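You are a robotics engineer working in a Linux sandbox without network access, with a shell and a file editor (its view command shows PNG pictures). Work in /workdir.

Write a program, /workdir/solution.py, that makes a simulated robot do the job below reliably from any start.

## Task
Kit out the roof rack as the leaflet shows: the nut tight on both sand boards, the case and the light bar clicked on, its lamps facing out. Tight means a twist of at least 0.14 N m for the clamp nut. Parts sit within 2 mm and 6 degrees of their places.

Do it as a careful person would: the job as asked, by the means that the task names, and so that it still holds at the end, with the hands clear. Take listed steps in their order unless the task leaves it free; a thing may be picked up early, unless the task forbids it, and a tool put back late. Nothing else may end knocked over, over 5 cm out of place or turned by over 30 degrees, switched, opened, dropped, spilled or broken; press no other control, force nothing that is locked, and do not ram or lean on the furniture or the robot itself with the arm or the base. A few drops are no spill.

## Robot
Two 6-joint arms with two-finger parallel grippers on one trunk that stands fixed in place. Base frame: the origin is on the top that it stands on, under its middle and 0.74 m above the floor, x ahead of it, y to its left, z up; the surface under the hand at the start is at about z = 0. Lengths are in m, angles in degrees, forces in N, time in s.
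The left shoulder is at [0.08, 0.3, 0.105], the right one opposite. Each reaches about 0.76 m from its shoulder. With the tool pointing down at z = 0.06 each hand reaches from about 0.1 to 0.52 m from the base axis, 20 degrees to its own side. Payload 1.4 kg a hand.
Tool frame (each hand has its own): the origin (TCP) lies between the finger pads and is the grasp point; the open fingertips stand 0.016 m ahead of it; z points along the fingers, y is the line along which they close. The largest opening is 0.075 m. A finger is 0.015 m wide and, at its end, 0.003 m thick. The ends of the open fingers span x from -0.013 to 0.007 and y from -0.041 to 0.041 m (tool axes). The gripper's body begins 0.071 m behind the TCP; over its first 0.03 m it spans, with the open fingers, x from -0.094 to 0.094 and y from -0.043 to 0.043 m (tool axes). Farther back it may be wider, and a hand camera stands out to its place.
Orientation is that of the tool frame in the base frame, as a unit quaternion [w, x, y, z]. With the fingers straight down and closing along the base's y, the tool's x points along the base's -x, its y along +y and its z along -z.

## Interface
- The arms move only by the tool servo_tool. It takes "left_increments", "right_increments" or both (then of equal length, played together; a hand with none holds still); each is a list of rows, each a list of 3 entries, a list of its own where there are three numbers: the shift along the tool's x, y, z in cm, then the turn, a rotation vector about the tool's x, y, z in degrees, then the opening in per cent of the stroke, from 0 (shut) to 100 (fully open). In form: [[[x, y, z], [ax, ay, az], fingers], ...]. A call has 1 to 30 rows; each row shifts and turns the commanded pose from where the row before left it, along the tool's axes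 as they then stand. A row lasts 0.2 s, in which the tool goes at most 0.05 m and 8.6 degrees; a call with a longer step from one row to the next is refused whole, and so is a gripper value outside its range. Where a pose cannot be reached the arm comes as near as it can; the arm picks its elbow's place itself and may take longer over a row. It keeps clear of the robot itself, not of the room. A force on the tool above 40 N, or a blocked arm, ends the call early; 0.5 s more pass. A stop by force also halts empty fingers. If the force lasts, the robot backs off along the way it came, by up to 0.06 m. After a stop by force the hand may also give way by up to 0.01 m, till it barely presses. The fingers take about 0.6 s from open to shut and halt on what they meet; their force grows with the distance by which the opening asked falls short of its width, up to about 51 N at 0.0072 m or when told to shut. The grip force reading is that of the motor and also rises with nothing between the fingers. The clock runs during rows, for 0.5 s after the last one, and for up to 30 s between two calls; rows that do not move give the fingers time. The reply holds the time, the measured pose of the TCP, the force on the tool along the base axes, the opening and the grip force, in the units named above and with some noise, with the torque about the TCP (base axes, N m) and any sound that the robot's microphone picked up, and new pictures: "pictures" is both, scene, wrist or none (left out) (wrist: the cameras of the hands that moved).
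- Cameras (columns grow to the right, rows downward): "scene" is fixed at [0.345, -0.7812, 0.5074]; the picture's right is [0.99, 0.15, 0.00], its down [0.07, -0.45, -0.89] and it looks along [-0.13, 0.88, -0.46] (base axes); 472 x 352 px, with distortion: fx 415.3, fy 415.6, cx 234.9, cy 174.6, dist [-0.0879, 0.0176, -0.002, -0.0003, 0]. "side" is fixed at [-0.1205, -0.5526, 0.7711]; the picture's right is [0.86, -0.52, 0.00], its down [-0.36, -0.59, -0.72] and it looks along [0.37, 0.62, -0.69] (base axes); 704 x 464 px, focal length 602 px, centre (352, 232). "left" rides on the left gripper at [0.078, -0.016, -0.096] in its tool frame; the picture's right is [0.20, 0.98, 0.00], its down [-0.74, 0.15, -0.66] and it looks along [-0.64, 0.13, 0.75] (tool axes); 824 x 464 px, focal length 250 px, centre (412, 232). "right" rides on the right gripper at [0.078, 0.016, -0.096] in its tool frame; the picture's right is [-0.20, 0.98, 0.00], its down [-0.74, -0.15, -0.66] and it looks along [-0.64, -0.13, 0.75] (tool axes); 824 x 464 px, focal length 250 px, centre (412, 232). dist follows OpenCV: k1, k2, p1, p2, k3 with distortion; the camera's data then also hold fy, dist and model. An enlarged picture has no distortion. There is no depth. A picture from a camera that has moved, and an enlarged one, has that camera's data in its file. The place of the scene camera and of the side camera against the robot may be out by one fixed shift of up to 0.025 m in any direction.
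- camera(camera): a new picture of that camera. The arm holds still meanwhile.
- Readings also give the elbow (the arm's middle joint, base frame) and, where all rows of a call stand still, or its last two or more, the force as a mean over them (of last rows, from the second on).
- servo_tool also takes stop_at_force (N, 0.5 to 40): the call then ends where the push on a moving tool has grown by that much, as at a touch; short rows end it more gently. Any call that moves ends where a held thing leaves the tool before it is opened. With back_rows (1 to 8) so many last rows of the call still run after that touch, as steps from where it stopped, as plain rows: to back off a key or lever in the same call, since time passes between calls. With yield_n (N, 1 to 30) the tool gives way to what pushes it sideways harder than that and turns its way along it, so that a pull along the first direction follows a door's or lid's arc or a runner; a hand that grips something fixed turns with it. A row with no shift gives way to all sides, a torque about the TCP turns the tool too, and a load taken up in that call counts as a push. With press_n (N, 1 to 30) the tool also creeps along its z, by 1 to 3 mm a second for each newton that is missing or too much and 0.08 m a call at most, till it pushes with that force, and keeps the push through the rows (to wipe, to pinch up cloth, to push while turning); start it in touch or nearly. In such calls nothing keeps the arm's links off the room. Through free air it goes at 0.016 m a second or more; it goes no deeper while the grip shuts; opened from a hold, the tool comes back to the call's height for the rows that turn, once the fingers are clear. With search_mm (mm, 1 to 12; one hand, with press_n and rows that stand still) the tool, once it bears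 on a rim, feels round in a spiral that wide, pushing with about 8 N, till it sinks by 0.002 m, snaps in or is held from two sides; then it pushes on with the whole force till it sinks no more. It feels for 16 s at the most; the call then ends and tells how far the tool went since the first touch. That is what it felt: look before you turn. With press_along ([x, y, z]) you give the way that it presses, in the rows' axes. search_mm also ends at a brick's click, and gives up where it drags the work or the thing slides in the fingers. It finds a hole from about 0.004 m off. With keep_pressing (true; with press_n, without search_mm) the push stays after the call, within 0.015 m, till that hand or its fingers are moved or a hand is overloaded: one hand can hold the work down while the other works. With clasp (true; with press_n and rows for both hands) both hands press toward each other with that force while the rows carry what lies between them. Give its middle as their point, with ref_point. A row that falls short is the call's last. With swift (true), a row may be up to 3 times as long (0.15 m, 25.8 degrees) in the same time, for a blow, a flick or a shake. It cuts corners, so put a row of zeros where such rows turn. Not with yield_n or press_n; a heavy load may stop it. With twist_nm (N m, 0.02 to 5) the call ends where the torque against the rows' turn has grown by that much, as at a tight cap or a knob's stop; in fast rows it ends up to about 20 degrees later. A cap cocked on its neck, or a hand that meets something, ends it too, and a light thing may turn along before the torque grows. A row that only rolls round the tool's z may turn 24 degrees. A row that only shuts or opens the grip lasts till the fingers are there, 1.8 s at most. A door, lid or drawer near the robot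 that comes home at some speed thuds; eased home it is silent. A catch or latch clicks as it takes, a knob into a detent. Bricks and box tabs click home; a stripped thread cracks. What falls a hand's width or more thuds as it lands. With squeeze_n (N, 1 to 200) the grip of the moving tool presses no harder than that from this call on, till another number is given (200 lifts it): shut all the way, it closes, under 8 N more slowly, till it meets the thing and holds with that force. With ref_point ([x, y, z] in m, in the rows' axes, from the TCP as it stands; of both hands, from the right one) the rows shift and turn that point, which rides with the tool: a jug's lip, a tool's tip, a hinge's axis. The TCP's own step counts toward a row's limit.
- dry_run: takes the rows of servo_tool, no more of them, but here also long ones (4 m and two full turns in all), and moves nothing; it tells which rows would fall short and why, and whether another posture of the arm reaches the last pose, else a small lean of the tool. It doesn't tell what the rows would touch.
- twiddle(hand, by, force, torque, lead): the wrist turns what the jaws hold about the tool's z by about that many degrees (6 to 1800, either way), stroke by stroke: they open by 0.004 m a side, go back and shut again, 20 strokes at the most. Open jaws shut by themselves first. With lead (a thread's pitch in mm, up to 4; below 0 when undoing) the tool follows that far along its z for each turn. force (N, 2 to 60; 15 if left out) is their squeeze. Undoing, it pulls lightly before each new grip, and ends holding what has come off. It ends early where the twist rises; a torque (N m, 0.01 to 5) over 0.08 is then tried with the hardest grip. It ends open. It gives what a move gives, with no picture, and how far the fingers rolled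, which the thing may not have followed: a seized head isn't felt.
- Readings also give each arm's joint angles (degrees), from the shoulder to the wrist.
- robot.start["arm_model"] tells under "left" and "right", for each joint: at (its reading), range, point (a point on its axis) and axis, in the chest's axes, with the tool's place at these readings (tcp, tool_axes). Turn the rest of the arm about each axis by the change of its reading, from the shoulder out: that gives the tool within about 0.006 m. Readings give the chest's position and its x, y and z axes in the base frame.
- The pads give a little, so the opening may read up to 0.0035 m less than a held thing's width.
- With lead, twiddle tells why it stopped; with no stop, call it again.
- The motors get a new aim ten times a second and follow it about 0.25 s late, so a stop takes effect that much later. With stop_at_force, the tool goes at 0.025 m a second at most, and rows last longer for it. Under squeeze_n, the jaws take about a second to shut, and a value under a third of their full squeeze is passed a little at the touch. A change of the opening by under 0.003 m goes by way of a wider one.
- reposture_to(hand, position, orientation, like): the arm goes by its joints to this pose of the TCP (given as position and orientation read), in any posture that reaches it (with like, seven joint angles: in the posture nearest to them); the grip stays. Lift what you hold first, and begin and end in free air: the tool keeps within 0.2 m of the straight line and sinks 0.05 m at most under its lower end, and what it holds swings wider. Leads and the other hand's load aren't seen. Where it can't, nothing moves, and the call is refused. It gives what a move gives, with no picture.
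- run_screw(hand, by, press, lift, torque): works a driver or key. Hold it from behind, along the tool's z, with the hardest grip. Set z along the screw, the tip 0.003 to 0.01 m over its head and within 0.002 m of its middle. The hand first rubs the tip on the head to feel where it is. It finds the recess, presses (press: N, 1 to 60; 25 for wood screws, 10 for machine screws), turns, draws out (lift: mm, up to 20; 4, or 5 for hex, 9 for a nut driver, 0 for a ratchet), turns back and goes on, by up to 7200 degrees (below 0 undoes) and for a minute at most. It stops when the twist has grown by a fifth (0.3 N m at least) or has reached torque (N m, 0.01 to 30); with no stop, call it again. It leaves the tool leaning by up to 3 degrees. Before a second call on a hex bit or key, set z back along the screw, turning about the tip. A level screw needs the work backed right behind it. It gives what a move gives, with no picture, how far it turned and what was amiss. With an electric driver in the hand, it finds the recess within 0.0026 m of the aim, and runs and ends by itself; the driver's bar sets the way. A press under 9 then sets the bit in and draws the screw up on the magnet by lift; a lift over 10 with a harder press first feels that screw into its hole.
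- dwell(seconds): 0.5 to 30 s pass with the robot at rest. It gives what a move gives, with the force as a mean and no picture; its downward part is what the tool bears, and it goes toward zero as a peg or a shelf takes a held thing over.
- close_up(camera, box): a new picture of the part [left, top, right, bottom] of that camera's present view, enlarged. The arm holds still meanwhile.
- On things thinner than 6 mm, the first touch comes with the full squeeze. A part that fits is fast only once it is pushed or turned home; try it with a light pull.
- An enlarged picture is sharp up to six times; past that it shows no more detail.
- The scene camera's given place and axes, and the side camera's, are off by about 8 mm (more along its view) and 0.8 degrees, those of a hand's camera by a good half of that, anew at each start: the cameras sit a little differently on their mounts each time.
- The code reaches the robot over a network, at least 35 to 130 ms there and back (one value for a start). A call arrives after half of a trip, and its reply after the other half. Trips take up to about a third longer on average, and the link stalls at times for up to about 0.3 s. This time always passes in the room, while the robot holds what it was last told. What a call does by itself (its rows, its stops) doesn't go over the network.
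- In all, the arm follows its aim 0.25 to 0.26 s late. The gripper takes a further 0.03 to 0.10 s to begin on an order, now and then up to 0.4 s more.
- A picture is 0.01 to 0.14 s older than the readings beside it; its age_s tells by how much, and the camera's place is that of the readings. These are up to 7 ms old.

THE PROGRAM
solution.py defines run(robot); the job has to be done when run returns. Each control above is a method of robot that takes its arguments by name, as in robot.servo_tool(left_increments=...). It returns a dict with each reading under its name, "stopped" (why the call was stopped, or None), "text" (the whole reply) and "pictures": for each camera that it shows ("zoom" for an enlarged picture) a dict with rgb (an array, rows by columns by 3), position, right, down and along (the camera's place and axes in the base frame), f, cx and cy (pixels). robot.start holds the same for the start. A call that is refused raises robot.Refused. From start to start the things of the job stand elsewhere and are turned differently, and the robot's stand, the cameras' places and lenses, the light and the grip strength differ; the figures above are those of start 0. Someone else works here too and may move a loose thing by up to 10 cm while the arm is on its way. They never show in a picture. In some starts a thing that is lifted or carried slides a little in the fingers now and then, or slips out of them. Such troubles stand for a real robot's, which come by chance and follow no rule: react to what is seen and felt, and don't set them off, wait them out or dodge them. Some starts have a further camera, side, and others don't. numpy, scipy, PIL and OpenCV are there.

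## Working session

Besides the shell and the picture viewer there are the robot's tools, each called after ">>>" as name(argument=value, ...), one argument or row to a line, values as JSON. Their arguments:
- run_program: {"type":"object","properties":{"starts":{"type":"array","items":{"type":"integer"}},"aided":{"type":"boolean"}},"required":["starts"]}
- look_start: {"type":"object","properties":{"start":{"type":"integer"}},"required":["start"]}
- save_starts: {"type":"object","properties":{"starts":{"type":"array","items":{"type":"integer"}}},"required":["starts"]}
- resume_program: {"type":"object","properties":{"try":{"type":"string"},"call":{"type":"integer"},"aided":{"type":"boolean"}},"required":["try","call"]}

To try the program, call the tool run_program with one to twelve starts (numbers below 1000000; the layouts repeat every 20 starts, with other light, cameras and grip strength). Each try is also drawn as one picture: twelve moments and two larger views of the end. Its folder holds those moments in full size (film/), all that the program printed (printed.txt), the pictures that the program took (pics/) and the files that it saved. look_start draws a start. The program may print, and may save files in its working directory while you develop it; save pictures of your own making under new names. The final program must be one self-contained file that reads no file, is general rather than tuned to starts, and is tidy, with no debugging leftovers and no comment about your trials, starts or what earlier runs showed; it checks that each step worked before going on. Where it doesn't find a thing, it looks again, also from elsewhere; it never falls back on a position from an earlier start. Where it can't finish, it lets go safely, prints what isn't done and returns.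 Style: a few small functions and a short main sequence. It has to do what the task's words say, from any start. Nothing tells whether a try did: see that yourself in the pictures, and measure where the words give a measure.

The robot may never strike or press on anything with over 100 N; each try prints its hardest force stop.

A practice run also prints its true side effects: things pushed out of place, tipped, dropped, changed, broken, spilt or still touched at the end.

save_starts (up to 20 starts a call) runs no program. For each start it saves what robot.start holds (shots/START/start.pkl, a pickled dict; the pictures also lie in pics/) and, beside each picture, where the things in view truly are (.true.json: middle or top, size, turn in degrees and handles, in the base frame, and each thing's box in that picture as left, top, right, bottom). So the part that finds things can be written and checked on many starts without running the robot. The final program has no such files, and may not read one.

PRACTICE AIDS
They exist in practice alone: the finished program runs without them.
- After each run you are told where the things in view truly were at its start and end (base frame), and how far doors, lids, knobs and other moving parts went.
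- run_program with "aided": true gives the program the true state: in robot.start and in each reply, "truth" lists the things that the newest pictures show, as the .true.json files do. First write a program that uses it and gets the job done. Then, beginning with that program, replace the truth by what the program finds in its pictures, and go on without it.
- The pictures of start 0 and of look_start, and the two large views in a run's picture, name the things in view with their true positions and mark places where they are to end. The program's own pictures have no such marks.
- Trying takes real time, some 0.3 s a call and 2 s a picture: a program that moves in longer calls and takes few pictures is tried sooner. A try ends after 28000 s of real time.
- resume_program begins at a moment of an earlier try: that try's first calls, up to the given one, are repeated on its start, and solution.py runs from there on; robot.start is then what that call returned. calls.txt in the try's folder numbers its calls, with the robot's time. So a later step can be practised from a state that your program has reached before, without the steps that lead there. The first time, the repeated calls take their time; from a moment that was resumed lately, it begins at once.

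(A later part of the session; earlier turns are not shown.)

```bash
cd /workdir; cat src/d_arm.py src/f_plan.py
```

```text
# -------------------------------------------------------------------- arms

DOWN = pose(turn=(0, 180, 0))
STROKE = 75
LEAST_BEND = 27  # A straighter elbow sets the arm swinging.
MOVING = [0, 1, 3, 4, 5, 6]
BACK_OFF = np.array([1.2, -1.3, -1.5, 2, .8, 1])
HAND_BALLS = np.array([(84, 21, -122, 18), (-40, 0, -108, 72), (-36, 0, -190, 71), (0, 48, -42, 18), (0, -48, -42, 18),
                       (-84, 51, -60, 20), (-84, -51, -60, 20), (-10, 30, -9, 12), (-10, -30, -9, 12)])
BODY_RODS = np.array([(0, 0, 90, -135, 0, 410, 19), (0, 0, 0, 0, 0, 56, 54), (60, -300, 0, 0, 0, 56, 68),
                      (60, 300, 0, 0, 0, 56, 84), (73, 315, 105, 0, 0, 264, 50)])
Held = namedtuple("Held", "part pose width clicked")


class Trouble(Exception):
    """A step did not work."""


def raised(T, height):
    return pose((0, 0, height)) @ T


def backed(T, distance):
    return T @ pose((0, 0, -distance))


def gap(points, radii, rods):
    """The least distance between balls and rods; a rod is given by its start, its way and its radius."""
    reach, ways = points[:, None] - rods[:, :3], rods[:, 3:6]
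    reach -= ways * np.clip(dot(reach, ways) / dot(ways, ways), 0, 1)[..., None]
    return (np.linalg.norm(reach, axis=2) - radii - rods[:, 6]).min()


def camera_pose(picture):
    return rigid(np.transpose([picture[axis] for axis in ("right", "down", "along")]), picture["position"])


class Arm:
    """One arm with its gripper and camera. Its poses are true ones: the readings with the joints' offsets."""

    def __init__(self, robot, side):
        self.robot, self.side, self.opening, self.held, self.barred = robot, side, STROKE, None, []
        model, chest = robot.start["arm_model"][side], robot.start["chest position"]
        self.zero, self.limits, points, axes = (np.array(model[k])[MOVING] for k in ("at", "range", "point", "axis"))
        self.points, self.axes, self.offsets = (points + chest) * 1000, unit(axes), np.zeros(6)
        self.at_zero = rigid(np.transpose(model["tool_axes"]), np.add(model["tcp"], chest))
        self.limits[2, 0] = LEAST_BEND
        self.base, self.inward = self.points[0, :2], -np.sign(self.points[0, 1])
        self.take(robot.start)
        self.picture = robot.start["pictures"][side]
        given, here = inv(self.tool) @ camera_pose(self.picture), np.eye(4)
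        seen = match(View(self.picture, given), fingers(STROKE), [here], (5, 4, 5, .4, .4, .4), here)
        self.mount = inv(seen.pose) @ given

    def take(self, reply):
        """Keeps a reply's readings."""
        read = {key[len(self.side) + 1:]: value for key, value in reply.items() if key.startswith(self.side)}
        tool = rigid(Rotation.from_quat(np.roll(read["orientation"], -1)).as_matrix(), read["position"])
        self.joints = self.converge(tool, np.array(read["joint angles"])[MOVING])[0]
        self.reply, self.width = reply, read["width"] * 1000
        return reply

    @property
    def tool(self):
        return self.pose_at(self.joints)

    def pose_at(self, joints):
        return self.forward(joints + self.offsets)[0]

    def forward(self, joints):
        """The tool's pose at these joint angles, how it moves with each of them, and where the joints are."""
        T, points, axes = np.eye(4), np.zeros((6, 3)), np.zeros((6, 3))
        for i, (point, axis) in enumerate(zip(self.points, self.axes)):
            points[i], axes[i] = apply(T, point), T[:3, :3] @ axis
            turn = pose(turn=axis * (joints[i] - self.zero[i]))
            turn[:3, 3] = point - turn[:3, :3] @ point
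            T = T @ turn
        T = T @ self.at_zero
        return T, np.c_[np.radians(np.cross(axes, T[:3, 3] - points)), axes].T, points

    def converge(self, T, joints):
        for _ in range(15):
            now, slopes, _ = self.forward(joints)
            error = np.r_[T[:3, 3] - now[:3, 3], twist(T @ inv(now))[3:]]
            if np.abs(error).max() < .01:
                return joints, True
            step = np.linalg.solve(slopes.T @ slopes + 1e-3 * np.eye(6), slopes.T @ error)
            joints = joints + step * min(1, 30 / np.abs(step).max())
        return joints, False

    def bearing(self, T):
        return np.degrees(np.arctan2(*(T[:2, 3] - self.base)[::-1]))

    def limbs(self, joints):
        """The middles of the hand's balls and of the joints, mirrored to the robot's right side."""
        (tool, _, points), mirror = self.forward(joints), (1, self.inward, 1)
        return apply(tool, HAND_BALLS[:, :3] * mirror) * mirror, points * mirror

    def room(self, joints):
        """How far the hand and the forearm keep from the rest of the robot, and from poses that were barred."""
        hand, (_, shoulder, elbow, wrist, *_) = self.limbs(joints)
        return min(gap(hand, HAND_BALLS[:, 3:], np.vstack([BODY_RODS, np.r_[shoulder, elbow - shoulder, 44]])),
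                   gap(np.linspace(elbow, wrist, 7), 33, BODY_RODS[:1]),
                   *(max(0, np.linalg.norm(hand - barred, axis=1).max() - 25) for barred in self.barred))

    def bar(self, joints):
        self.barred.append(self.limbs(joints)[0])

    def slack(self, joints):
        """How far the joints are from their limits, or from bringing the hand too near the robot."""
        return min(*joints - self.limits[:, 0], *self.limits[:, 1] - joints, self.room(joints) / 2 + 2)

    def solve(self, T, margin=3):
        """The joint readings for a pose of the tool; None if it is out of reach."""
        swing, roll = self.bearing(T), wrap(yaw_of(T @ DOWN) - self.bearing(T))
        if np.linalg.norm(backed(T, 250)[:2, 3] - self.base) > 540:
            return None
        joints, reached = self.converge(T, np.r_[swing * self.axes[0, 2], self.zero[1:5], roll * self.axes[5, 2]])
        return joints - self.offsets if reached and self.slack(joints - self.offsets) > margin else None

    def polar(self, bearing, radius, z, roll=0, lean=0):
        """A pose of the tool about the arm's base; the bearing and the roll count inward."""
        swing = upright(*self.base, 0, bearing * self.inward)
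        return swing @ pose((radius, 0, z), (0, -lean, 0)) @ upright(0, 0, 0, roll * self.inward) @ DOWN

    def path(self, stations, stride, start):
        """Joint angles in small steps from a start through the stations."""
        path = []
        for before, after in zip((start, *stations), stations):
            move = twist(inv(self.pose_at(before)) @ self.pose_at(after))
            size = max(np.abs(after - before).max(), np.linalg.norm(move[3:]), np.linalg.norm(move[:3]) / 5)
            path += list(np.linspace(before, after, 2 + int(size / stride))[1:])
        return path

    def increments(self, rows):
        return {self.side + "_increments": [[list(row[:3] / 10), list(row[3:]), 100 * self.opening / STROKE]
                                            for row in rows]}

    def servo(self, rows, **options):
        """Plays rows of shifts and turns, and tells why the arm was stopped, if it was."""
        for i in range(0, len(rows), 30):
            reply = self.take(self.robot.servo_tool(**self.increments(rows[i:i + 30]), **options))
            if self.held and any(sound in reply["text"] for sound in ("snap", "click")):
                self.held = self.held._replace(clicked=True)
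            if self.held and (self.width < self.held.width - 5 or "left the tool" in reply["text"]):
                part, self.held = self.held.part, None
                part.pose, part.fallen = upright(*self.tool[:2, 3], DECK), True
                raise Trouble(f"the {part.name} slipped out of the fingers")
            if "would meet" in reply["text"]:
                self.bar(self.joints)
                raise Trouble(f"the {self.side} arm would meet the robot")
            if reply["stopped"]:
                return reply["stopped"]
        return None

    def move(self, stations, stride=8, start=None):
        """Moves the command as from the start, by default the present joints, through the stations."""
        if any(joints is None for joints in stations):
            raise Trouble("a pose is out of reach")
        start, rows = self.joints if start is None else start, []
        for move in self.steps([start, *self.path(stations, stride, start)]):
            pieces = 1 + int(max(np.linalg.norm(move[:3]) / 49, np.linalg.norm(move[3:]) / 8.5))
            rows += [move / pieces] * pieces
        if stopped := self.servo(rows):
            raise Trouble(f"the {self.side} arm was stopped: {stopped}")

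    def steps(self, path):
        poses = [self.forward(joints)[0] for joints in path]
        return [twist(inv(before) @ after) for before, after in zip(poses, poses[1:])]

    def passes(self, stations):
        """Whether the arm can go through the stations without meeting the robot."""
        path = [self.joints, *self.path(stations, 8, self.joints)]
        rows = self.steps(path[:-1:1 + len(path) // 30] + path[-1:])
        return min(map(self.room, path)) > 35 or "would meet" not in self.robot.dry_run(**self.increments(rows))["text"]

    def line(self, T):
        """Stations along the straight way to a pose, as far as the arm reaches."""
        move = twist(inv(self.tool) @ T)
        shares = np.linspace(0, 1, 2 + int(np.linalg.norm(move[:3]) / 15))[1:]
        stations = (self.solve(self.tool @ pose(move[:3] * share, move[3:] * share), .3) for share in shares)
        return list(takewhile(lambda joints: joints is not None, stations)) or [None]

    def withdraw(self, T):
        """Goes straight to a pose above, making up for what the joints' friction holds back."""
        for _ in range(2):
            if T[2, 3] - self.tool[2, 3] > 9:
                self.move(self.line(T), 3)

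    def settle(self, T, tolerance):
        """Brings the tool over a pose, coming down the same way each time so that the joints' friction acts alike."""
        goal = self.solve(T, .3)
        if goal is None:
            raise Trouble("a pose is out of reach")
        back = np.clip(goal + BACK_OFF, *(self.limits + (.3, -.3)).T)
        for trust in (1, 1, .6, .5, .4, .4):
            self.move([back, back, goal], 1.5, goal + trust * (self.joints - goal))
            if np.linalg.norm((self.tool - T)[:3, 3] * (1, 1, .3)) < tolerance:
                break

    def grip(self, opening):
        self.opening = min(opening, STROKE)
        self.servo([np.zeros(6)] * 3)

    def squeeze(self, force):
        self.opening = 0
        self.servo([np.zeros(6)] * 8, squeeze_n=force)

    def press(self, force, rows):
        self.servo([np.zeros(6)] * rows, press_n=force, press_along=list(-self.tool[2, :3]))

    def shoot(self, points=None):
        """A new picture with the arm at rest; with points, enlarged to the part of the view that holds them."""
        for seconds in (.5, .7, 1, 1.5, 2, 3):
            before = self.tool
            self.take(self.robot.dwell(seconds=seconds))
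            if np.linalg.norm((self.tool - before)[:3, 3]) < .8:
                break
        return Shot(self, self.joints, round(self.width), self.photograph(points))

    def photograph(self, points):
        if points is None:
            return self.robot.camera(camera=self.side)["pictures"][self.side]
        whole = View(self.picture, self.tool @ self.mount)
        pixels = np.clip(whole.pixels(points), 0, whole.size)
        half = whole.size / 2 * np.clip(((np.ptp(pixels, axis=0) + 20) / whole.size).max(), .2, 1)
        middle = np.clip((pixels.min(0) + pixels.max(0)) / 2, half, whole.size - half)
        box = [int(edge) for edge in (*middle - half, *middle + half)]
        return self.robot.close_up(camera=self.side, box=box)["pictures"]["zoom"]


class Shot:
    """A picture with the state of the arm that took it."""

    def __init__(self, arm, joints, width, picture):
        self.arm, self.joints, self.width, self.picture = arm, joints, width, picture

    @property
    def tool(self):
        return self.arm.pose_at(self.joints)

    def view(self, screens=(), lenient=False):
        return View(self.picture, self.tool @ self.arm.mount, [(fingers(self.width), self.tool), *screens], lenient)


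# ---------------------------------------------------------------- planning

CARRY, TIP = 135, 15.7
PARK = -50, 280, 200, 0, 15
GAPS = 22, 18, 14, 10
Plan = namedtuple("Plan", "score arm grasp width goal")
GIVES = sorted(product(range(-24, 25, 6), range(0, 13, 2)), key=lambda give: abs(give[0] + 1) + 2 * give[1])


def clearance(things, tool, opening, held=None):
    """How near the hand and its load come to the things."""
    points = [fingers(round(opening)).skin, WRIST.skin] + ([apply(held.pose, held.part.shape.skin)] if held else [])
    points = apply(tool, np.vstack(points))
    table = (points[:, 2] + 5 - np.linalg.norm(points - tool[:3, 3], axis=1) / 10).min()
    return min(table, *(shape.distance(apply(inv(T), points)) for shape, T in things))


def widest(things, tool, width):
    """The opening of the fingers round a part of this width, as wide as the things near by allow."""
    openings = [min(width + extra, STROKE) for extra in GAPS]
    return next((opening for opening in openings if clearance(things, tool, opening) > 3), openings[-1])


def ascent(arm, T):
    """Stations from a pose up to the carrying height, leaning and drawing in or out where the arm must."""
    stations, given, radial = [], np.zeros(2), upright(*T[:3, 3], arm.bearing(T))
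    for rise in np.arange(0, max(CARRY - T[2, 3], 0) + 15, 20):
        for shift, lean in given + GIVES:
            joints = arm.solve(radial @ pose((shift, 0, rise), (0, -lean, 0)) @ inv(radial) @ T, .3)
            if joints is not None and (arm.room(joints) > 10 or not rise):
                stations.append(joints)
                given = np.array([shift, lean])
                break
    return stations


def travel(scene, arm, T):
    """Takes the tool up, over everything and down to a pose, with the other arm out of the way."""
    for other in scene.arms:
        if other is not arm and apart(other.tool, other.polar(*PARK)) > 40:
            cross(scene, other, other.polar(*PARK))
    cross(scene, arm, T)


def cross(scene, arm, T):
    up, down, things = ascent(arm, arm.tool) or [arm.joints], ascent(arm, T)[::-1], scene.things()
    if not down:
        raise Trouble("a pose is out of reach")
    ends = [(arm.bearing(E) * arm.inward, wrap(yaw_of(E @ DOWN) - arm.bearing(E)) * arm.inward) for E in (arm.tool, T)]
    detours = [[]] + [[arm.solve(arm.polar(bearing, radius, z, np.clip(roll, -105, 105), 12)) for bearing, roll in ends]
                      for radius, z in ((300, 170), (240, 190), (170, 190))]
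    routes = [[up[-1], *detour, down[0]] for detour in detours if all(joints is not None for joints in detour)]
    margins = [min(22, *(min(clearance(things, arm.pose_at(joints), arm.width, arm.held), arm.room(joints) + 10)
                         for joints in arm.path(route[1:], 10, route[0]))) for route in routes]
    for _, route in sorted(zip(margins, routes), key=lambda pair: -pair[0]):
        if arm.passes(stations := up[1:] + route[1:] + down[1:]):
            return arm.move(stations)
    arm.bar(down[-1])
    raise Trouble(f"the {arm.side} arm has no free way")


def outlook(scene, arm, target, distance, rolls):
    """A pose of the tool that points at a target from a distance, as upright as can be, with the earliest roll.

    If it can, the camera looks past the robot's own body."""
    bearing, radius = arm.bearing(target) * arm.inward, np.linalg.norm(target[:2, 3] - arm.base)
    for margin, lean, roll in product((20, -np.inf), (0, 15, -15, 30, -30, 45), rolls):
        T = backed(arm.polar(bearing, radius, target[2, 3], roll, lean), distance)
        if (TRUNK.distance(np.linspace((T @ arm.mount)[:3, 3], target[:3, 3], 12)) > margin
                and arm.solve(T, 5) is not None and clearance(scene.things(), T, STROKE) > 15):
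            return T
    return None


def ways_to_hold(arms, part):
    """The grips on a part at each lean of the hand; those that were used before score less."""
    leans = sorted({side * lean for side in (1, -1) for lean in part.leans})
    for yaws, width, height, along, merit in part.grips:
        rolled = np.degrees(np.arctan2(*part.pose[2, 1::-1])) if len(yaws) > 2 and tilt_of(part.pose) > 7 else 0
        for arm, yaw, lean in product(arms, yaws, leans):
            pads = upright(along, 0, height + 5 + 4 * abs(np.sin(np.radians(lean))), yaw + rolled)
            reach = TIP - (5 if abs(lean) < 40 else 4 if abs(lean) == 90 else 1.5)
            grasp = backed(pads @ pose(turn=(0, lean, 0)) @ DOWN, reach)
            used = sum(plan.arm is arm and off(plan.grasp, grasp).max() < 4 for plan in part.used)
            yield Plan(merit - 3 * used, arm, grasp, width, None)


def rated(scene, part, plans, at, setting):
    """The plans whose hand can take a part from a pose or set it there; the best keep far from things and limits."""
    things, kept = scene.things(part.shape), []
    for plan in plans:
        T = at @ plan.grasp
        if tilt_of(T @ DOWN) > 52:
            continue
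        ends = T, raised(T, 32) if setting else backed(T, part.over)
        stations = list(takewhile(lambda joints: joints is not None, map(plan.arm.solve, ends)))
        if len(stations) == 2 and (clear := min(clearance(things, end, plan.width + 9) for end in ends)) > 1:
            clear = clear if setting else max(0, clearance(things, T, min(plan.width + GAPS[0], STROKE)))
            low_view = max(0, T[2, 3] + 60 - (T @ plan.arm.mount)[2, 3]) / (4 if setting else 10)
            strain = tilt_of(T @ DOWN) / 12 + (stations[0][5] / 100) ** 2 + low_view
            score = min(clear, 7) + min(18, *map(plan.arm.slack, stations)) / 3 - strain
            kept.append(plan._replace(score=plan.score + score, goal=at if setting else plan.goal))
    return kept


def best_of(plans):
    return max(plans, key=lambda plan: plan.score, default=Plan(-np.inf, *[None] * 4))


def plan_move(scene, part, goals):
    """The best way to take a part to one of the goals, or else to a bare spot from which it can be taken there.

    A toppled part is first stood up on a bare spot; failing that, it is laid down where that can be done."""
    ways, at = list(ways_to_hold(scene.arms, part)), levelled(part.pose)
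    at = raised(at, max(0, -apply(at, part.shape.skin)[:, 2].min()))
    picks, toppled = rated(scene, part, ways, at, False), tilt_of(at) > 30
    best = best_of(plan for goal in goals if not toppled for plan in rated(scene, part, picks, goal, True))
    if best.score > 12 or not picks:
        return best
    stops = [(np.eye(4), [plan for goal in goals for plan in rated(scene, part, ways, goal, True)], 6)]
    if toppled:
        stops += [(part.shape.lying(twist(at)[3:]), [way for way in ways if tilt_of(way.grasp @ DOWN) < 50], 20)]
    for rest, onward, cost in stops:
        for tried, spot in enumerate(islice(scene.bare_spots(part, rest, at), 300)):
            if best.score > 22 - cost - tried / 10:
                break
            first = best_of(rated(scene, part, picks, spot, True))
            if first.score - cost > best.score:
                second = best_of(rated(scene, part, onward, spot, False))
                best = best_of([best, first._replace(score=min(first.score, second.score) - cost)])
    return best
```

```bash
cd /workdir; cat src/g_job.py; cat src/z_dev.py; cat x_drop.py x_few.py
```

```text
# ----------------------------------------------------------------- looking

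SURVEY = ((-15, 250, 75), (15, 280, 75), (45, 250, 75), (75, 200, 75), (45, 250, 0), (45, 250, -100),
          (15, 280, -75), (-15, 250, 0), (-15, 280, -75), (-35, 220, -110))
SWINGS = 0, 7, -7, 14, -3
GRASPED, SLIDING = (4, .7, 4, 1.5, 8, 1.5), (4, .03, 4, .1, 8, .1)


def sweep(scene, swing):
    """Pictures of the whole table from both hands."""
    shots = []
    for arm in scene.arms:
        for bearing, radius, roll in SURVEY:
            travel(scene, arm, arm.polar(bearing + swing, radius, 205, roll, 15))
            shots.append(arm.shoot())
    return shots


def rack_views(scene):
    """Pictures of the rack from near by."""
    shots = []
    for arm, roll in product(scene.arms, (-70, 0, 70)):
        T = outlook(scene, arm, scene.rack @ upright(30, -20, DECK), 130, (roll, roll / 2))
        if T is not None:
            travel(scene, arm, T)
            shots.append(arm.shoot())
    return shots


def survey(scene):
    """Finds the rack, the leaflets and the parts, and learns the joints' offsets from the rack."""
    shots = []
    for swing in SWINGS[:3]:
        shots += sweep(scene, swing)
        scene.find_rack(shots)
        if scene.rack is not None:
            break
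    else:
        raise Trouble("the rack was not found")
    scene.find_leaflets(shots)
    nearer = rack_views(scene)
    scene.find_rack(nearer)
    scene.leaflets = []
    scene.find_leaflets(shots)
    scene.spot(shots + nearer, scene.parts)
    scene.board_rest = [(BOARD_REST, board.pose) for board in scene.parts[:2] if board.pose is not None]


def around(shape, T, margin):
    return apply(T, list(product(*(shape.bounds + [[-margin], [margin]]).T)))


def measure(scene, arm, part, spread, turns=(0,), tilt=1.5):
    """Fits a part, in any of the turns, in an enlarged picture; tells whether it is there.

    Failing that, it allows for glare and for a part that leans on something."""
    shot = arm.shoot(around(part.shape, part.pose, 2 * spread + 3))
    guesses, tilt = [part.pose @ upright(0, 0, 0, turn) for turn in turns], max(tilt, 1.5 * spread * part.fallen)
    for lenient, tilt, least in ((spread < 4, tilt, .78), (True, tilt, .72), (True, 12, .66)):
        fit = match(shot.view(scene.things(part.shape), lenient), part.shape, guesses,
                    (spread, spread, min(spread, 4), tilt, tilt, 1.5 * spread), restarts=60)
        if fit.share > least and fit.seen > .3:
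            part.pose = fit.pose
            return True
    return False


def inspect(scene, part):
    """Looks at a part from near by and from aslant, each time from another side; returns the arm that sees it."""
    side, part.looks = (0, 70, -70)[part.looks % 3], part.looks + 1
    for arm in scene.arms_near(part.pose):
        aslant = (yaw_of(part.pose) + 45 - arm.bearing(part.pose)) * arm.inward
        rolls = sorted(range(-105, 106, 15), key=lambda roll: abs(wrap(roll - aslant, 90)) + abs(roll - side) / 8)
        if (T := outlook(scene, arm, raised(part.pose, part.size[2]), 90 if part.fallen else 65, rolls)) is not None:
            break
    else:
        return None
    travel(scene, arm, T)
    expected = part.pose
    scene.spot([arm.shoot()], [part])
    part.pose = levelled(expected if part.pose is None else part.pose)
    if not measure(scene, arm, part, 4, part.doubts):
        return None
    if scene.ground(part.pose[:3, 3]):
        part.pose = scene.rack @ inv(look_at_rack(scene, arm, part.pose)) @ part.pose
    return arm if scene.vacant(part, part.pose) else None


def find(scene, part):
    """Makes sure where a part is, searching the table if need be; returns the arm that sees it."""
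    while part.pose is None or not (arm := inspect(scene, part) or inspect(scene, part)):
        if part.searches == len(SWINGS):
            raise Trouble(f"the {part.name} was not found")
        part.mistaken = [*part.mistaken, part.pose] if part.searches and part.pose is not None else []
        part.searches += 1
        part.fallen |= part.searches > 1
        shots = sweep(scene, SWINGS[-part.searches]) + rack_views(scene)
        scene.spot(shots, [other for other in scene.parts if other is part or other.pose is None])
    part.mistaken = []
    return arm


def look_at_load(scene, arm, spread=SLIDING):
    """Measures how the held part sits in the fingers, where it may have slid; tells whether it is seen."""
    shape = arm.held.part.shape
    view = arm.shoot(around(shape, arm.tool @ arm.held.pose, 6)).view(scene.things(), lenient=True)
    fit = match(view, shape, [arm.tool @ arm.held.pose], spread, arm.tool, restarts=120)
    if fit.share > .65:
        arm.held = arm.held._replace(pose=inv(arm.tool) @ fit.pose)
    return fit.share > .65


def look_at_rack(scene, arm, near):
    """Where the rack stands, as this hand sees it from here round a pose."""
    load = [(arm.held.part.shape, arm.tool @ arm.held.pose)] if arm.held else []
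    for size in (170, 400):
        view = arm.shoot(near[:3, 3] + rect(size, size, 0)).view(scene.things(RACK) + load)
        fit = match(view, RACK, [scene.rack], (4, 4, 3, 1.2, 1.2, 1.5), upright(*near[:3, 3]), restarts=30)
        if fit.share > .72:
            return fit.pose
    raise Trouble("the rack is not seen")


def look_at_place(scene, arm, place):
    return look_at_rack(scene, arm, scene.rack @ place) @ place


def look_at_both(scene, arm, place):
    if not look_at_load(scene, arm):
        raise Trouble(f"the {arm.held.part.name} is not seen in the fingers")
    return look_at_place(scene, arm, place)


# ---------------------------------------------------------------- handling

STROKE_ROLL = 108


def pick(scene, part, plan):
    arm, grasp = plan.arm, levelled(part.pose) @ plan.grasp
    arm.opening = opening = widest(scene.things(part.shape), grasp, plan.width)
    part.used.append(plan)
    travel(scene, arm, backed(grasp, part.over + 8))
    for spread in (6, 2, 2):
        if not measure(scene, arm, part, spread):
            raise Trouble(f"the {part.name} is no longer there")
        aim = backed(levelled(part.pose) @ plan.grasp, part.over)
        if (off(arm.tool, aim) < (1.5, 3, 2)).all():
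            break
        arm.settle(aim, 1.2)
    arm.move(arm.line(backed(aim, -part.over)), 2, arm.solve(backed(aim, (inv(arm.tool) @ aim)[2, 3]), 0))
    arm.squeeze(part.squeeze)
    if abs(arm.width - plan.width) > 4.5:
        arm.grip(opening)
        arm.withdraw(backed(arm.tool, part.over + 8))
        raise Trouble(f"the fingers missed the {part.name}")
    arm.held, part.pose = Held(part, inv(plan.grasp), arm.width, False), None
    arm.move(arm.line(backed(arm.tool, part.over + 8)), 3)
    look_at_load(scene, arm, GRASPED)


def let_go(scene, arm):
    """Eases the push, opens the fingers as far as there is room, and takes the hand up."""
    arm.press(1, 4)
    held, arm.held = arm.held, None
    held.part.pose = arm.tool @ held.pose
    arm.grip(widest(scene.things(held.part.shape), arm.tool, arm.width))
    arm.withdraw(raised(arm.tool, held.part.over + 12))


def set_aside(scene, arm, goal):
    travel(scene, arm, raised(goal @ inv(arm.held.pose), 25))
    look_at_load(scene, arm)
    arm.settle(raised(goal @ inv(arm.held.pose), 7), 2)
    arm.press(3, 10)
    let_go(scene, arm)


def align(scene, arm, place):
    """Brings the held part just above the mount of a place."""
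    for _ in range(4):
        above = look_at_both(scene, arm, place) @ upright(0, 0, arm.held.part.entry + 4)
        before = off(arm.tool @ arm.held.pose, above)
        if (before > (.9, 3, 1.5)).any():
            arm.settle(above @ inv(arm.held.pose), .8)
        if (before < (3, 6, 3)).all() and (off(arm.tool @ arm.held.pose, above) < (1, 4, 1.5)).all():
            break


def seat(scene, arm, place):
    """Lowers the held part onto its mount; where it misses, lifts it and aims against the miss."""
    part, aim = arm.held.part, place
    travel(scene, arm, raised(scene.rack @ place @ inv(arm.held.pose), part.entry + 14))
    for _ in range(6):
        align(scene, arm, aim)
        for force in (5, 10, 16) if part.clicks else (5, 9):
            arm.press(force, 12)
            x, y, z = (inv(look_at_both(scene, arm, place)) @ arm.tool @ arm.held.pose)[:3, 3]
            tips_below = -apply(inv(arm.held.pose), fingers(round(arm.width)).skin)[:, 2].min()
            if z - part.thread < max(3.5, tips_below + 2.5) and (arm.held.clicked or not part.clicks):
                return
            if np.hypot(x, y) > 1.6:
                break
        aim = aim @ upright(*np.clip((-x / 2, -y / 2), -1, 1))
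        arm.press(1, 4)
        arm.withdraw(raised(arm.tool, part.entry + 16 - z))
    raise Trouble(f"the {part.name} does not go onto its mount")


def tighten(scene, arm, nut):
    """Runs the nut down in strokes of the wrist, until it stays at the foot of the stud and resists or slips."""
    firm = low = 0
    hand = upright(0, 0, nut.grips[0].height + TIP, arm.bearing(nut.pose) + STROKE_ROLL - yaw_of(nut.pose)) @ DOWN
    arm.opening = 55
    travel(scene, arm, raised(nut.pose @ hand, 22))
    foot = look_at_place(scene, arm, nut.place)[2, 3]
    for _ in range(30):
        if not measure(scene, arm, nut, 2):
            raise Trouble("the clamp nut is not on its stud")
        nut.pose = upright(*nut.pose[:3, 3], yaw_of(nut.pose))
        arm.settle(nut.pose @ hand, 1.5)
        arm.squeeze(48)
        stopped = arm.servo([np.r_[0, 0, 0, 0, 0, 2 * STROKE_ROLL / 15]] * 15, press_n=3, twist_nm=.35)
        low = low + 1 if nut.pose[2, 3] < foot + 1.5 else 0
        firm = firm + 1 if low and (stopped or arm.reply[arm.side + "_torque"][2] > .22) else 0
        arm.grip(55)
        arm.withdraw(raised(arm.tool, 26))
        if firm == 3 or low == 8:
            return
        arm.move([arm.solve(raised(nut.pose @ hand, 26))])
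    raise Trouble("the clamp nut does not get tight")


def sits(scene, arm, part, place):
    """Whether a part is seen in its place on the rack."""
    before, part.pose = part.pose, (goal := look_at_place(scene, arm, place))
    there = measure(scene, arm, part, 2, tilt=5) and (off(part.pose, goal) < (3, 3.2, 5.5)).all()
    part.pose = before
    return there


def mount(scene, part):
    """Takes a part to its place, or to a bare spot from which it can be taken there."""
    arm = find(scene, part)
    place = min(part.places, key=lambda place: off(part.pose, scene.rack @ place).sum())
    near = (off(part.pose, scene.rack @ place) < (5, part.thread + 3, 20)).all()
    if not near or part.clicks or not (part.thread or sits(scene, arm, part, place)):
        plan = plan_move(scene, part, [scene.rack @ place for place in part.places])
        if plan.arm is None:
            raise Trouble(f"the {part.name} is out of reach")
        pick(scene, part, plan)
        if not scene.ground(plan.goal[:3, 3]):
            return set_aside(scene, plan.arm, plan.goal)
        arm, place = plan.arm, inv(scene.rack) @ plan.goal
        seat(scene, arm, place)
        let_go(scene, arm)
    if part.thread:
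        tighten(scene, arm := scene.arms_near(part.pose)[0], part)
    if not (part.clicks or sits(scene, arm, part, place)):
        part.fallen = True
        raise Trouble(f"the {part.name} does not sit in its place")
    part.pose, part.done = scene.rack @ place, True


def put_down(scene, arm):
    """Frees a hand: its load goes to a bare spot near by, or else down where it is."""
    part, way = arm.held.part, Plan(0, arm, inv(arm.held.pose), arm.held.width, None)
    spots = (spot for rest in part.rests for spot in scene.bare_spots(part, rest, arm.tool))
    plan = best_of(islice((plan for spot in spots for plan in rated(scene, part, [way], spot, True)), 10))
    if not (plan.arm and attempt(set_aside, scene, arm, plan.goal)) and arm.held:
        arm.press(3, 30)
        let_go(scene, arm)


def attempt(step, scene, *arguments):
    try:
        step(scene, *arguments)
        return True
    except (Trouble, scene.arms[0].robot.Refused) as trouble:
        print(trouble)
        return False


def run(robot):
    scene = Scene([Arm(robot, "right"), Arm(robot, "left")])
    if any(attempt(survey, scene) for _ in range(2)):
        for part in scene.parts:
            for _ in range(10):
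                if not part.done:
                    attempt(mount, scene, part)
                for arm in scene.arms:
                    if arm.held:
                        attempt(put_down, scene, arm)
            if not part.done:
                break
    for arm in scene.arms:
        attempt(cross, scene, arm, arm.polar(*PARK))
    undone = [part.name for part in scene.parts if not part.done]
    print("Not done: " + ", ".join(undone) if undone else "The rack is kitted out.")


# ======================= development only =======================
import pickle as _pickle, time as _time, traceback as _tb, os as _os, json as _json
np.set_printoptions(precision=1, suppress=True, linewidth=220)
_CFG = {}
_DEV = dict(n=0, k=0, t0=_time.time(), view=None)


def _log(*a):
    with open('log.txt', 'a') as f:
        print(f"[{_DEV['n']}|{_time.time() - _DEV['t0']:.0f}s]", *a, file=f)


def _pack(r):
    r = dict(r)
    r['pictures'] = {k: {**p, 'rgb': cv2.imencode('.png', p['rgb'])[1]} for k, p in r.get('pictures', {}).items()}
    return r


def _unpack(r):
    r = dict(r)
    r['pictures'] = {k: {**p, 'rgb': cv2.imdecode(p['rgb'], 1)} for k, p in r.get('pictures', {}).items()}
    return r


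def _read(path):
    out = []
    with open(path, 'rb') as f:
        try:
            while True: out.append(_pickle.load(f))
        except EOFError: return out


class _Done(BaseException): pass


class _Robot:
    def __init__(s, robot, replay=()):
        s.real, s.replay, s.f = robot, list(replay), open('log.pkl', 'wb')
        s.Refused = robot.Refused if robot else RuntimeError
        s.start = _unpack(s.replay.pop(0)[2]) if s.replay else robot.start
        _pickle.dump(('start', {'n': _DEV['n']}, _pack(s.start)), s.f)

    def __getattr__(s, name):
        def call(**kw):
            _DEV['n'] += 1
            if s.replay:
                nm, _, r = s.replay.pop(0)
                if nm != name: raise RuntimeError(f'replay diverged at {_DEV["n"]}: {nm} vs {name}')
                r = _unpack(r)
            elif s.real is None: raise _Done()
            else: r = getattr(s.real, name)(**kw)
            _pickle.dump((name, kw, _pack(r)), s.f); s.f.flush()
            _DEV['reply'] = r
            for t in r.get('truth') or (): _DEV.setdefault('truth', {})[t['name'], round(t['centre'][0] * 25), round(t['centre'][1] * 25)] = _DEV['n'], t
            extra = {k: v for k, v in kw.items() if 'increments' not in k and k not in ('camera', 'box', 'press_along') and (k, v) != ('seconds', .5)}
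            if extra or r.get('stopped') or 'heard' in r['text'] or 'reach' in r['text']:
                keep = [l for l in r['text'].split('\n') if not l.startswith(('left_', 'right_', 'chest', 'time:')) and 'joints allow' not in l]
                _log('   CALL', name, extra, 't', r.get('time'), [(r[h + '_position'], r[h + '_wrist_force'], r[h + '_torque'][2], r[h + '_joint angles'][-1]) for h in ('left', 'right') if h + '_increments' in kw and name != 'dry_run'], '| stopped:', r.get('stopped'), '|', ' / '.join(keep)[:700])
            return r
        return call


def _overlay(view, shape, T, tag):
    im = np.ascontiguousarray((255 * (view.rgb / 255.) ** .7).astype(np.uint8))
    l = Outline(view, shape, T)
    if len(l.point):
        o, suit = l.crossings(2); ok = ((np.abs(o) < 1.2) & (suit > .15)).any(1)
        for p, good in zip(l.pixel, ok):
            cv2.circle(im, tuple(int(round(c)) for c in p * 16), 20, (0, 255, 0) if good else (255, 0, 255), -1, cv2.LINE_AA, 4)
    cv2.putText(im, f"{_DEV['n']} {tag}", (5, 22), 0, .7, (255, 255, 0), 2)
    cv2.imwrite(f"ov_{_DEV['n']:04d}_{tag}.jpg", im[..., ::-1])


def _trace(name, show):
    inner = globals()[name]
    def outer(*a, **k):
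        try: r = inner(*a, **k)
        except Trouble as e:
            _log('  !', name, e); raise
        show(r, *a, **k)
        return r
    globals()[name] = outer


def _keep(r, view, shape, *a, **k):
    _DEV['last'] = (view, shape, r)


def _fit(tag):
    v, shape, f = _DEV['last']; _overlay(v, shape, f.pose, tag)
    return f'{tag} share {f.share:.2f} n {f.support:.0f} seen {f.seen:.2f}'


def _brief(T): return None if T is None else twist(T)


_trace('refine', _keep); _trace('match', _keep)
_trace('measure', lambda r, sc, arm, part, *a, **k: _log('  ', _fit('measure'), _brief(_DEV['last'][2].pose), r))
_trace('look_at_load', lambda r, sc, arm, *a: _log('  ', _fit('load'), 'tool in part', twist(inv(arm.held.pose) @ DOWN), 'w', round(arm.width, 1)))
_trace('look_at_rack', lambda r, sc, arm, near: _sys._getframe(2).f_code.co_name == 'inspect' and _log('  ', _fit('rack')))
_trace('look_at_place', lambda r, sc, arm, place: _log('  ', _fit('rack'), twist(inv(sc.rack @ place) @ r), *(['LOAD AT', twist(inv(r) @ arm.tool @ arm.held.pose)] if arm.held else [])))
import sys as _sys
_trace('off', lambda r, T, goal: _sys._getframe(2).f_code.co_name in ('pick', 'align', 'sits') and _log('     off', twist(inv(goal) @ T)))
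_trace('plan_move', lambda p, sc, part, goals: _log('PLAN', part.name, _brief(part.pose), round(p.score, 1), p.arm and (p.arm.side, twist(p.grasp @ DOWN), _brief(p.goal))))
_trace('survey', lambda r, sc: _log('SURVEY rack', _brief(sc.rack), 'sightings', [sum(s[0] is a for s in sc.sightings) for a in sc.arms], [a.offsets for a in sc.arms], [twist(T)[[0, 1, 5]] for T in sc.leaflets], *[f'\n     {p.name} {_brief(p.pose)}' for p in sc.parts]))
for _n in ('find', 'put_down', 'let_go', 'travel', 'pick', 'seat', 'sits', 'set_aside', 'inspect', 'tighten'):
    _trace(_n, lambda r, *a, _n=_n: _n in ('travel', 'let_go', 'find') or _log(' =', _n, getattr(r, 'side', r) if r is not None else ''))
_settle, _move = Arm.settle, Arm.move


def _dev_move(arm, stations, stride=8, start=None):
    _move(arm, stations, stride, start)
    if stride < 5:
        aim = arm.pose_at(stations[-1])
        _log('       move', stride, 'miss', (arm.tool - aim)[:3, 3])


Arm.move = _dev_move
_run, _mount = run, mount


def mount(scene, part):
    state = dict(scene={k: v for k, v in vars(scene).items() if k not in ('arms', 'parts', 'sightings', 'board_rest')}, board_rest=[T for _, T in scene.board_rest],
                 sightings=[(a.side, j, T) for a, j, T in scene.sightings],
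                 arms=[{k: getattr(a, k) for k in ('offsets', 'joints', 'width', 'opening', 'mount')} for a in scene.arms],
                 parts=[{k: getattr(p, k) for k in ('pose', 'done', 'mistaken', 'fallen', 'looks', 'searches')} for p in scene.parts])
    try: _pickle.dump(state, open(f"snap_{_DEV['n']}.pkl", 'wb'))
    except Exception as e: _log('snap failed', e)
    _log('#### MOUNT', part.name)
    return _mount(scene, part)


def _restore(scene):
    state = _pickle.load(open(f"{_CFG['run']}/snap_{_CFG['snap']}.pkl", 'rb'))
    vars(scene).update(state['scene']); scene.board_rest = [(BOARD_REST, T) for T in state['board_rest']]
    scene.sightings = [([a for a in scene.arms if a.side == h][0], j, T) for h, j, T in state['sightings']]
    for o, d in zip(scene.arms + scene.parts, state['arms'] + state['parts']): vars(o).update(d)


def run(robot):
    replay = []
    if 'run' in _CFG:
        L = _read(_CFG['run'] + '/log.pkl'); first = L[0][1].get('n', 0); n = _DEV['n'] = _CFG.get('snap', 0)
        replay = L[:1] + L[1 + n - first:1 + _CFG.get('upto', n) - first]
        if n: globals()['survey'] = _restore
    try: _run(_Robot(robot, replay))
    except _Done: pass
    except Exception:
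        _log(_tb.format_exc()); print(_tb.format_exc()[-600:])
    _log('END', _DEV.get('reply', {}).get('time'))


# ---- drop test: lets parts fall on their way, and goes on past parts that fail
_RND = {}
_NAMES = dict(board='sand board', nut='clamp nut', bar='light bar', case='model cargo case', box='model cool box', can='model jerry can', extinguisher='model extinguisher')


def _truth(part, since):
    return [(n, np.multiply(t['centre'], 1000), t.get('yaw'), t.get('tilt')) for n, t in _DEV.get('truth', {}).values()
            if t['name'] == _NAMES[part.name.split()[-1]] and n > since]


_servo = Arm.servo


def _dropping(arm, rows, **options):
    if arm.held and arm.held.part.name in _RND['todo'] and len(rows) > 7 and _sys._getframe(3).f_code.co_name == 'cross':
        part = arm.held.part
        _RND['todo'].remove(part.name)
        k = _RND['r'].integers(1, len(rows) - 1)
        _servo(arm, rows[:k][:-2])
        arm.held = None
        inc = arm.increments(list(rows[:k][-2:]) + list(rows[k:k + 2]))
        for row in list(inc.values())[0][-2:]: row[2] = min(100, (arm.width + 12) / .75)
        arm.take(arm.robot.servo_tool(**inc)); arm.grip(0)
        part.pose, part.fallen, part.used, part.searches = upright(*arm.tool[:2, 3], DECK), True, [], 0
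        _RND['at'] = _DEV['n']
        _log('DROPPED', part.name, arm.tool[:3, 3])
        raise Trouble(f"drop {part.name}")
    return _servo(arm, rows, **options)


Arm.servo = _dropping
_trace('find', lambda r, sc, part: part.fallen and _log('   FOUND', twist(part.pose), 'tilt', round(tilt_of(part.pose)), 'TRUTH', _truth(part, _DEV['n'] - 8)))


def _run(robot):
    scene = Scene([Arm(robot, "right"), Arm(robot, "left")])
    _RND['r'] = np.random.default_rng(int(robot.start['pictures']['left']['rgb'].sum()))
    _RND['todo'] = [p.name for p in scene.parts if _RND['r'].random() < _CFG.get('p', .5) and _CFG.get('only', '') in p.name] * _CFG.get('times', 1)
    out = []
    if attempt(survey, scene):
        for part in scene.parts[:_CFG.get('parts', 9)]:
            drop = part.name in _RND['todo']
            for k in range(8):
                if not part.done and part.searches < 2:
                    attempt(mount, scene, part)
                for arm in scene.arms:
                    if arm.held:
                        attempt(put_down, scene, arm)
            if drop or not part.done:
                _log('RESULT', part.name, 'dropped' * drop, part.done, _truth(part, _RND.get('at', 0)) if not part.done else '')
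                out.append((part.name, part.done))
    for arm in scene.arms:
        attempt(cross, scene, arm, arm.polar(*PARK))
    print(out)


_kit = kit


def _run(robot):
    scene = Scene([Arm(robot, "right"), Arm(robot, "left")])
    attempt(survey, scene)
    for part in scene.parts[:3]:
        for k in range(3):
            if not part.done and not part.searches and (part.name != 'clamp nut'):
                attempt(mount, scene, part)
            for arm in scene.arms:
                if arm.held:
                    attempt(put_down, scene, arm)
    print([p.done for p in scene.parts[:2]])
```

```bash
cd /workdir; cat ed.py bench.py; diff old/src_030/e_scene.py src/e_scene.py | head -5; grep -n "sand board" old/src_030/c_models.py; grep -n "board_grips" old/src_030/c_models.py; cat t70.py | head -50; ls runs | tail -14; ls runs/030_start65 | grep snap | tr '\n' ' '
```

```text
def sub(f,a,b,n=1):
    p=f'/workdir/src/{f}.py';s=open(p).read();assert s.count(a)>=1,(f,a);assert n!=1 or s.count(a)==1,(f,a,s.count(a));open(p,'w').write(s.replace(a,b))
def fn(f,head,new):
    """replaces the function or method that starts with head"""
    p=f'/workdir/src/{f}.py';L=open(p).read().split('\n');i=[k for k,l in enumerate(L) if l.lstrip().startswith(head)];assert len(i)==1,(head,i);i=i[0]
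    ind=len(L[i])-len(L[i].lstrip());j=i+1
    while j<len(L) and (not L[j].strip() or len(L[j])-len(L[j].lstrip())>ind): j+=1
    while not L[j-1].strip(): j-=1
    L[i:j]=new.strip('\n').split('\n');open(p,'w').write('\n'.join(L))
from devs import *
import lg
def unpack(r):
    r=dict(r);r['pictures']={k:{**p,'rgb':cv2.imdecode(p['rgb'],1)} for k,p in r.get('pictures',{}).items()};return r
class Bench:
    def __init__(s,run,snap):
        s.L=lg.read(run);d=glob.glob(f'/workdir/runs/{run}*')[0]
        class R: start=unpack(s.L[0][2])
        s.scene=Scene([Arm(R,'right'),Arm(R,'left')]);s.restore(f'{d}/snap_{snap}.pkl')
    def restore(s,f):
        st=pickle.load(open(f,'rb'));vars(s.scene).update(st['scene']);s.scene.board_rest=[(BOARD_REST,T) for T in st.get('board_rest',[])]
        for o,d in zip(s.scene.arms+s.scene.parts,st['arms']+st['parts']): vars(o).update(d)
    def shot(s,n):
        e=s.L[n];arm=[a for a in s.scene.arms if a.side==e[1]['camera']][0]
        k=n
        while k>0 and not (s.L[k] and (s.L[k][0]=='dwell' or s.L[k][0]=='servo_tool' and arm.side+'_increments' in s.L[k][1])): k-=1
        arm.take(s.L[k][2]);return Shot(arm,arm.joints,round(arm.width),list(unpack(e[2])['pictures'].values())[0])
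def calib(make,par,free,obs,reaches=(6,6,4,3,2,2),prior=None,sig=3.):
    """obs: dict(views=[...],T,prior,spread,frame)"""
    par=dict(par);p0=dict(par);n=len(free)
    for reach in reaches:
        sh=make(par);D=[]
        for k in free:
            for e in (1e-4,-1e-4):
                s2=make({**par,k:par[k]+e})
                if s2.rows.shape==sh.rows.shape: break
            D.append((s2.rows-sh.rows)/e)
        D=np.array(D);H=np.eye(n)/sig**2;b=np.array([(p0[k]-par[k]) for k in free])/sig**2;tot=[];back=[];shares=[]
        for k,(v,s) in (prior or {}).items(): i=free.index(k);H[i,i]+=1/s**2;b[i]+=(v-par[k])/s**2
        for o in obs:
            Js=[];ms=[];ws=[];fr=o.get('frame',o['prior'])
            for v in o['views']:
                l=Outline(v,sh,o['T'])
                if not len(l.point): continue
                R=int(round(reach*max(1,v.f/500)));off,suit=l.crossings(R);j=(suit*np.exp(-.5*(off/(R*.6))**2)).argmax(1);e=np.arange(len(j));m=off[e,j]
                Jp=((D[:,l.index,:3]*(l.out@o['T'][:3,:3])[None]).sum(2)+D[:,l.index,15])*l.gain
                Js.append(np.c_[Jp.T,l.slopes(fr)]);ms.append(m);ws.append(l.weight*suit[e,j]/(1+(m/(R*.5))**2)**2);shares.append(l.weight@((np.abs(m)<1.2)&(suit[e,j]>.15))/l.weight.sum())
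            J=np.vstack(Js);m=np.concatenate(ms);w=np.concatenate(ws);A=J.T*w@J;c=J.T@(w*m)
            F=np.diag(1/np.square(o['spread']));A[n:,n:]+=F;c[n:]-=F@twist(inv(fr)@o['T']@inv(o['prior'])@fr)
            I=np.linalg.inv(A[n:,n:]);S=A[:n,n:]@I;H+=A[:n,:n]-S@A[n:,:n];b+=c[:n]-S@c[n:];tot.append(np.sqrt(w@m**2/w.sum()));back.append((o,I,c[n:],A[n:,:n],fr))
        d=np.linalg.solve(H,b)
        for k,x in zip(free,d): par[k]+=x
        for o,I,c,B,fr in back: e=I@(c-B@d);o['T']=fr@pose(e[:3],e[3:])@inv(fr)@o['T']
    sd=np.sqrt(np.diag(np.linalg.inv(H)))
    print('rms',np.round(np.mean(tot),3),'share',np.round(np.mean(shares),3),' '.join(f'{k}={par[k]:.2f}({s:.2f})' for k,s in zip(free,sd)))
    return par
def hits(shape,obs):
    seen=np.zeros(len(shape.rows));good=seen.copy()
    for o in obs:
        for v in o['views']:
            l=Outline(v,shape,o['T'])
            if len(l.point):
                off,suit=l.crossings(2);seen[l.index]+=1;good[l.index]+=((np.abs(off)<1.2)&(suit>.15)).any(1)
    return seen,good
85c85
<                 fits[part] += [fit for at in hints(part, plan, shown) if (fit := self.fit(part, view, at))]
---
>                 fits[part] += [fit for at in part.hints(plan, shown) if (fit := self.fit(part, view, at))]
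93c93
158:    boards = [Part(f"{nth} sand board", board_shape(), [RED], (0, 0, z, 90), (0, 180), 57 - z, board_grips)
157:    board_grips = [Grip(sides, 31.7, -3, merit=10), *(Grip(sides, 31.7, 1.5, x, -abs(x) / 10) for x in (0, -19, 19))]
158:    boards = [Part(f"{nth} sand board", board_shape(), [RED], (0, 0, z, 90), (0, 180), 57 - z, board_grips)
from bench import *
out=pickle.load(open('faces.pkl','rb'))
def rims(ys,dx=0): return np.vstack([circle(3.2,5.7,x+dx,y,8) for x in np.linspace(-50,50,14) for y in ys])
A,Bk=rims((-12,-6.5,6.5,12)),np.vstack([circle(3.2,5.7,x,0,8) for x in (-50,-27,-23,-19,-15,-11,11,15,19,23,27,50)])
R=[]
for name,n,tilt,pic,cam,tool,w,T in out:
    v=View(pic,cam);s=np.linalg.norm(v.slope(LIGHT,1),axis=2)
    f=lambda P:np.median(cv2.remap(s,np.float32([v.pixels(apply(T,P))]),None,cv2.INTER_LINEAR))
    R.append((tilt>90,f(A),f(Bk),f(A)/f(Bk),name,n))
for up in (0,1):
    r=np.array([x[1:4] for x in R if x[0]==up]);print(up,len(r),np.percentile(r,[0,5,50,95,100],axis=0).T.round(3).tolist())
print(sorted([(round(x[3],2),round(x[1],3),x[4],x[5]) for x in R if not x[0]])[:5]);print(sorted([(round(x[3],2),round(x[1],3),x[4],x[5]) for x in R if x[0]])[-5:])
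029_start98
029_start99
030_start61
030_start62
030_start63
030_start64
030_start65
030_start66
030_start69
030_start71
030_start72
030_start74
030_start75
030_start77
snap_107.pkl snap_209.pkl snap_215.pkl snap_221.pkl snap_227.pkl snap_233.pkl snap_239.pkl snap_245.pkl snap_269.pkl snap_298.pkl snap_317.pkl snap_340.pkl snap_359.pkl snap_377.pkl snap_399.pkl snap_83.pkl 
```

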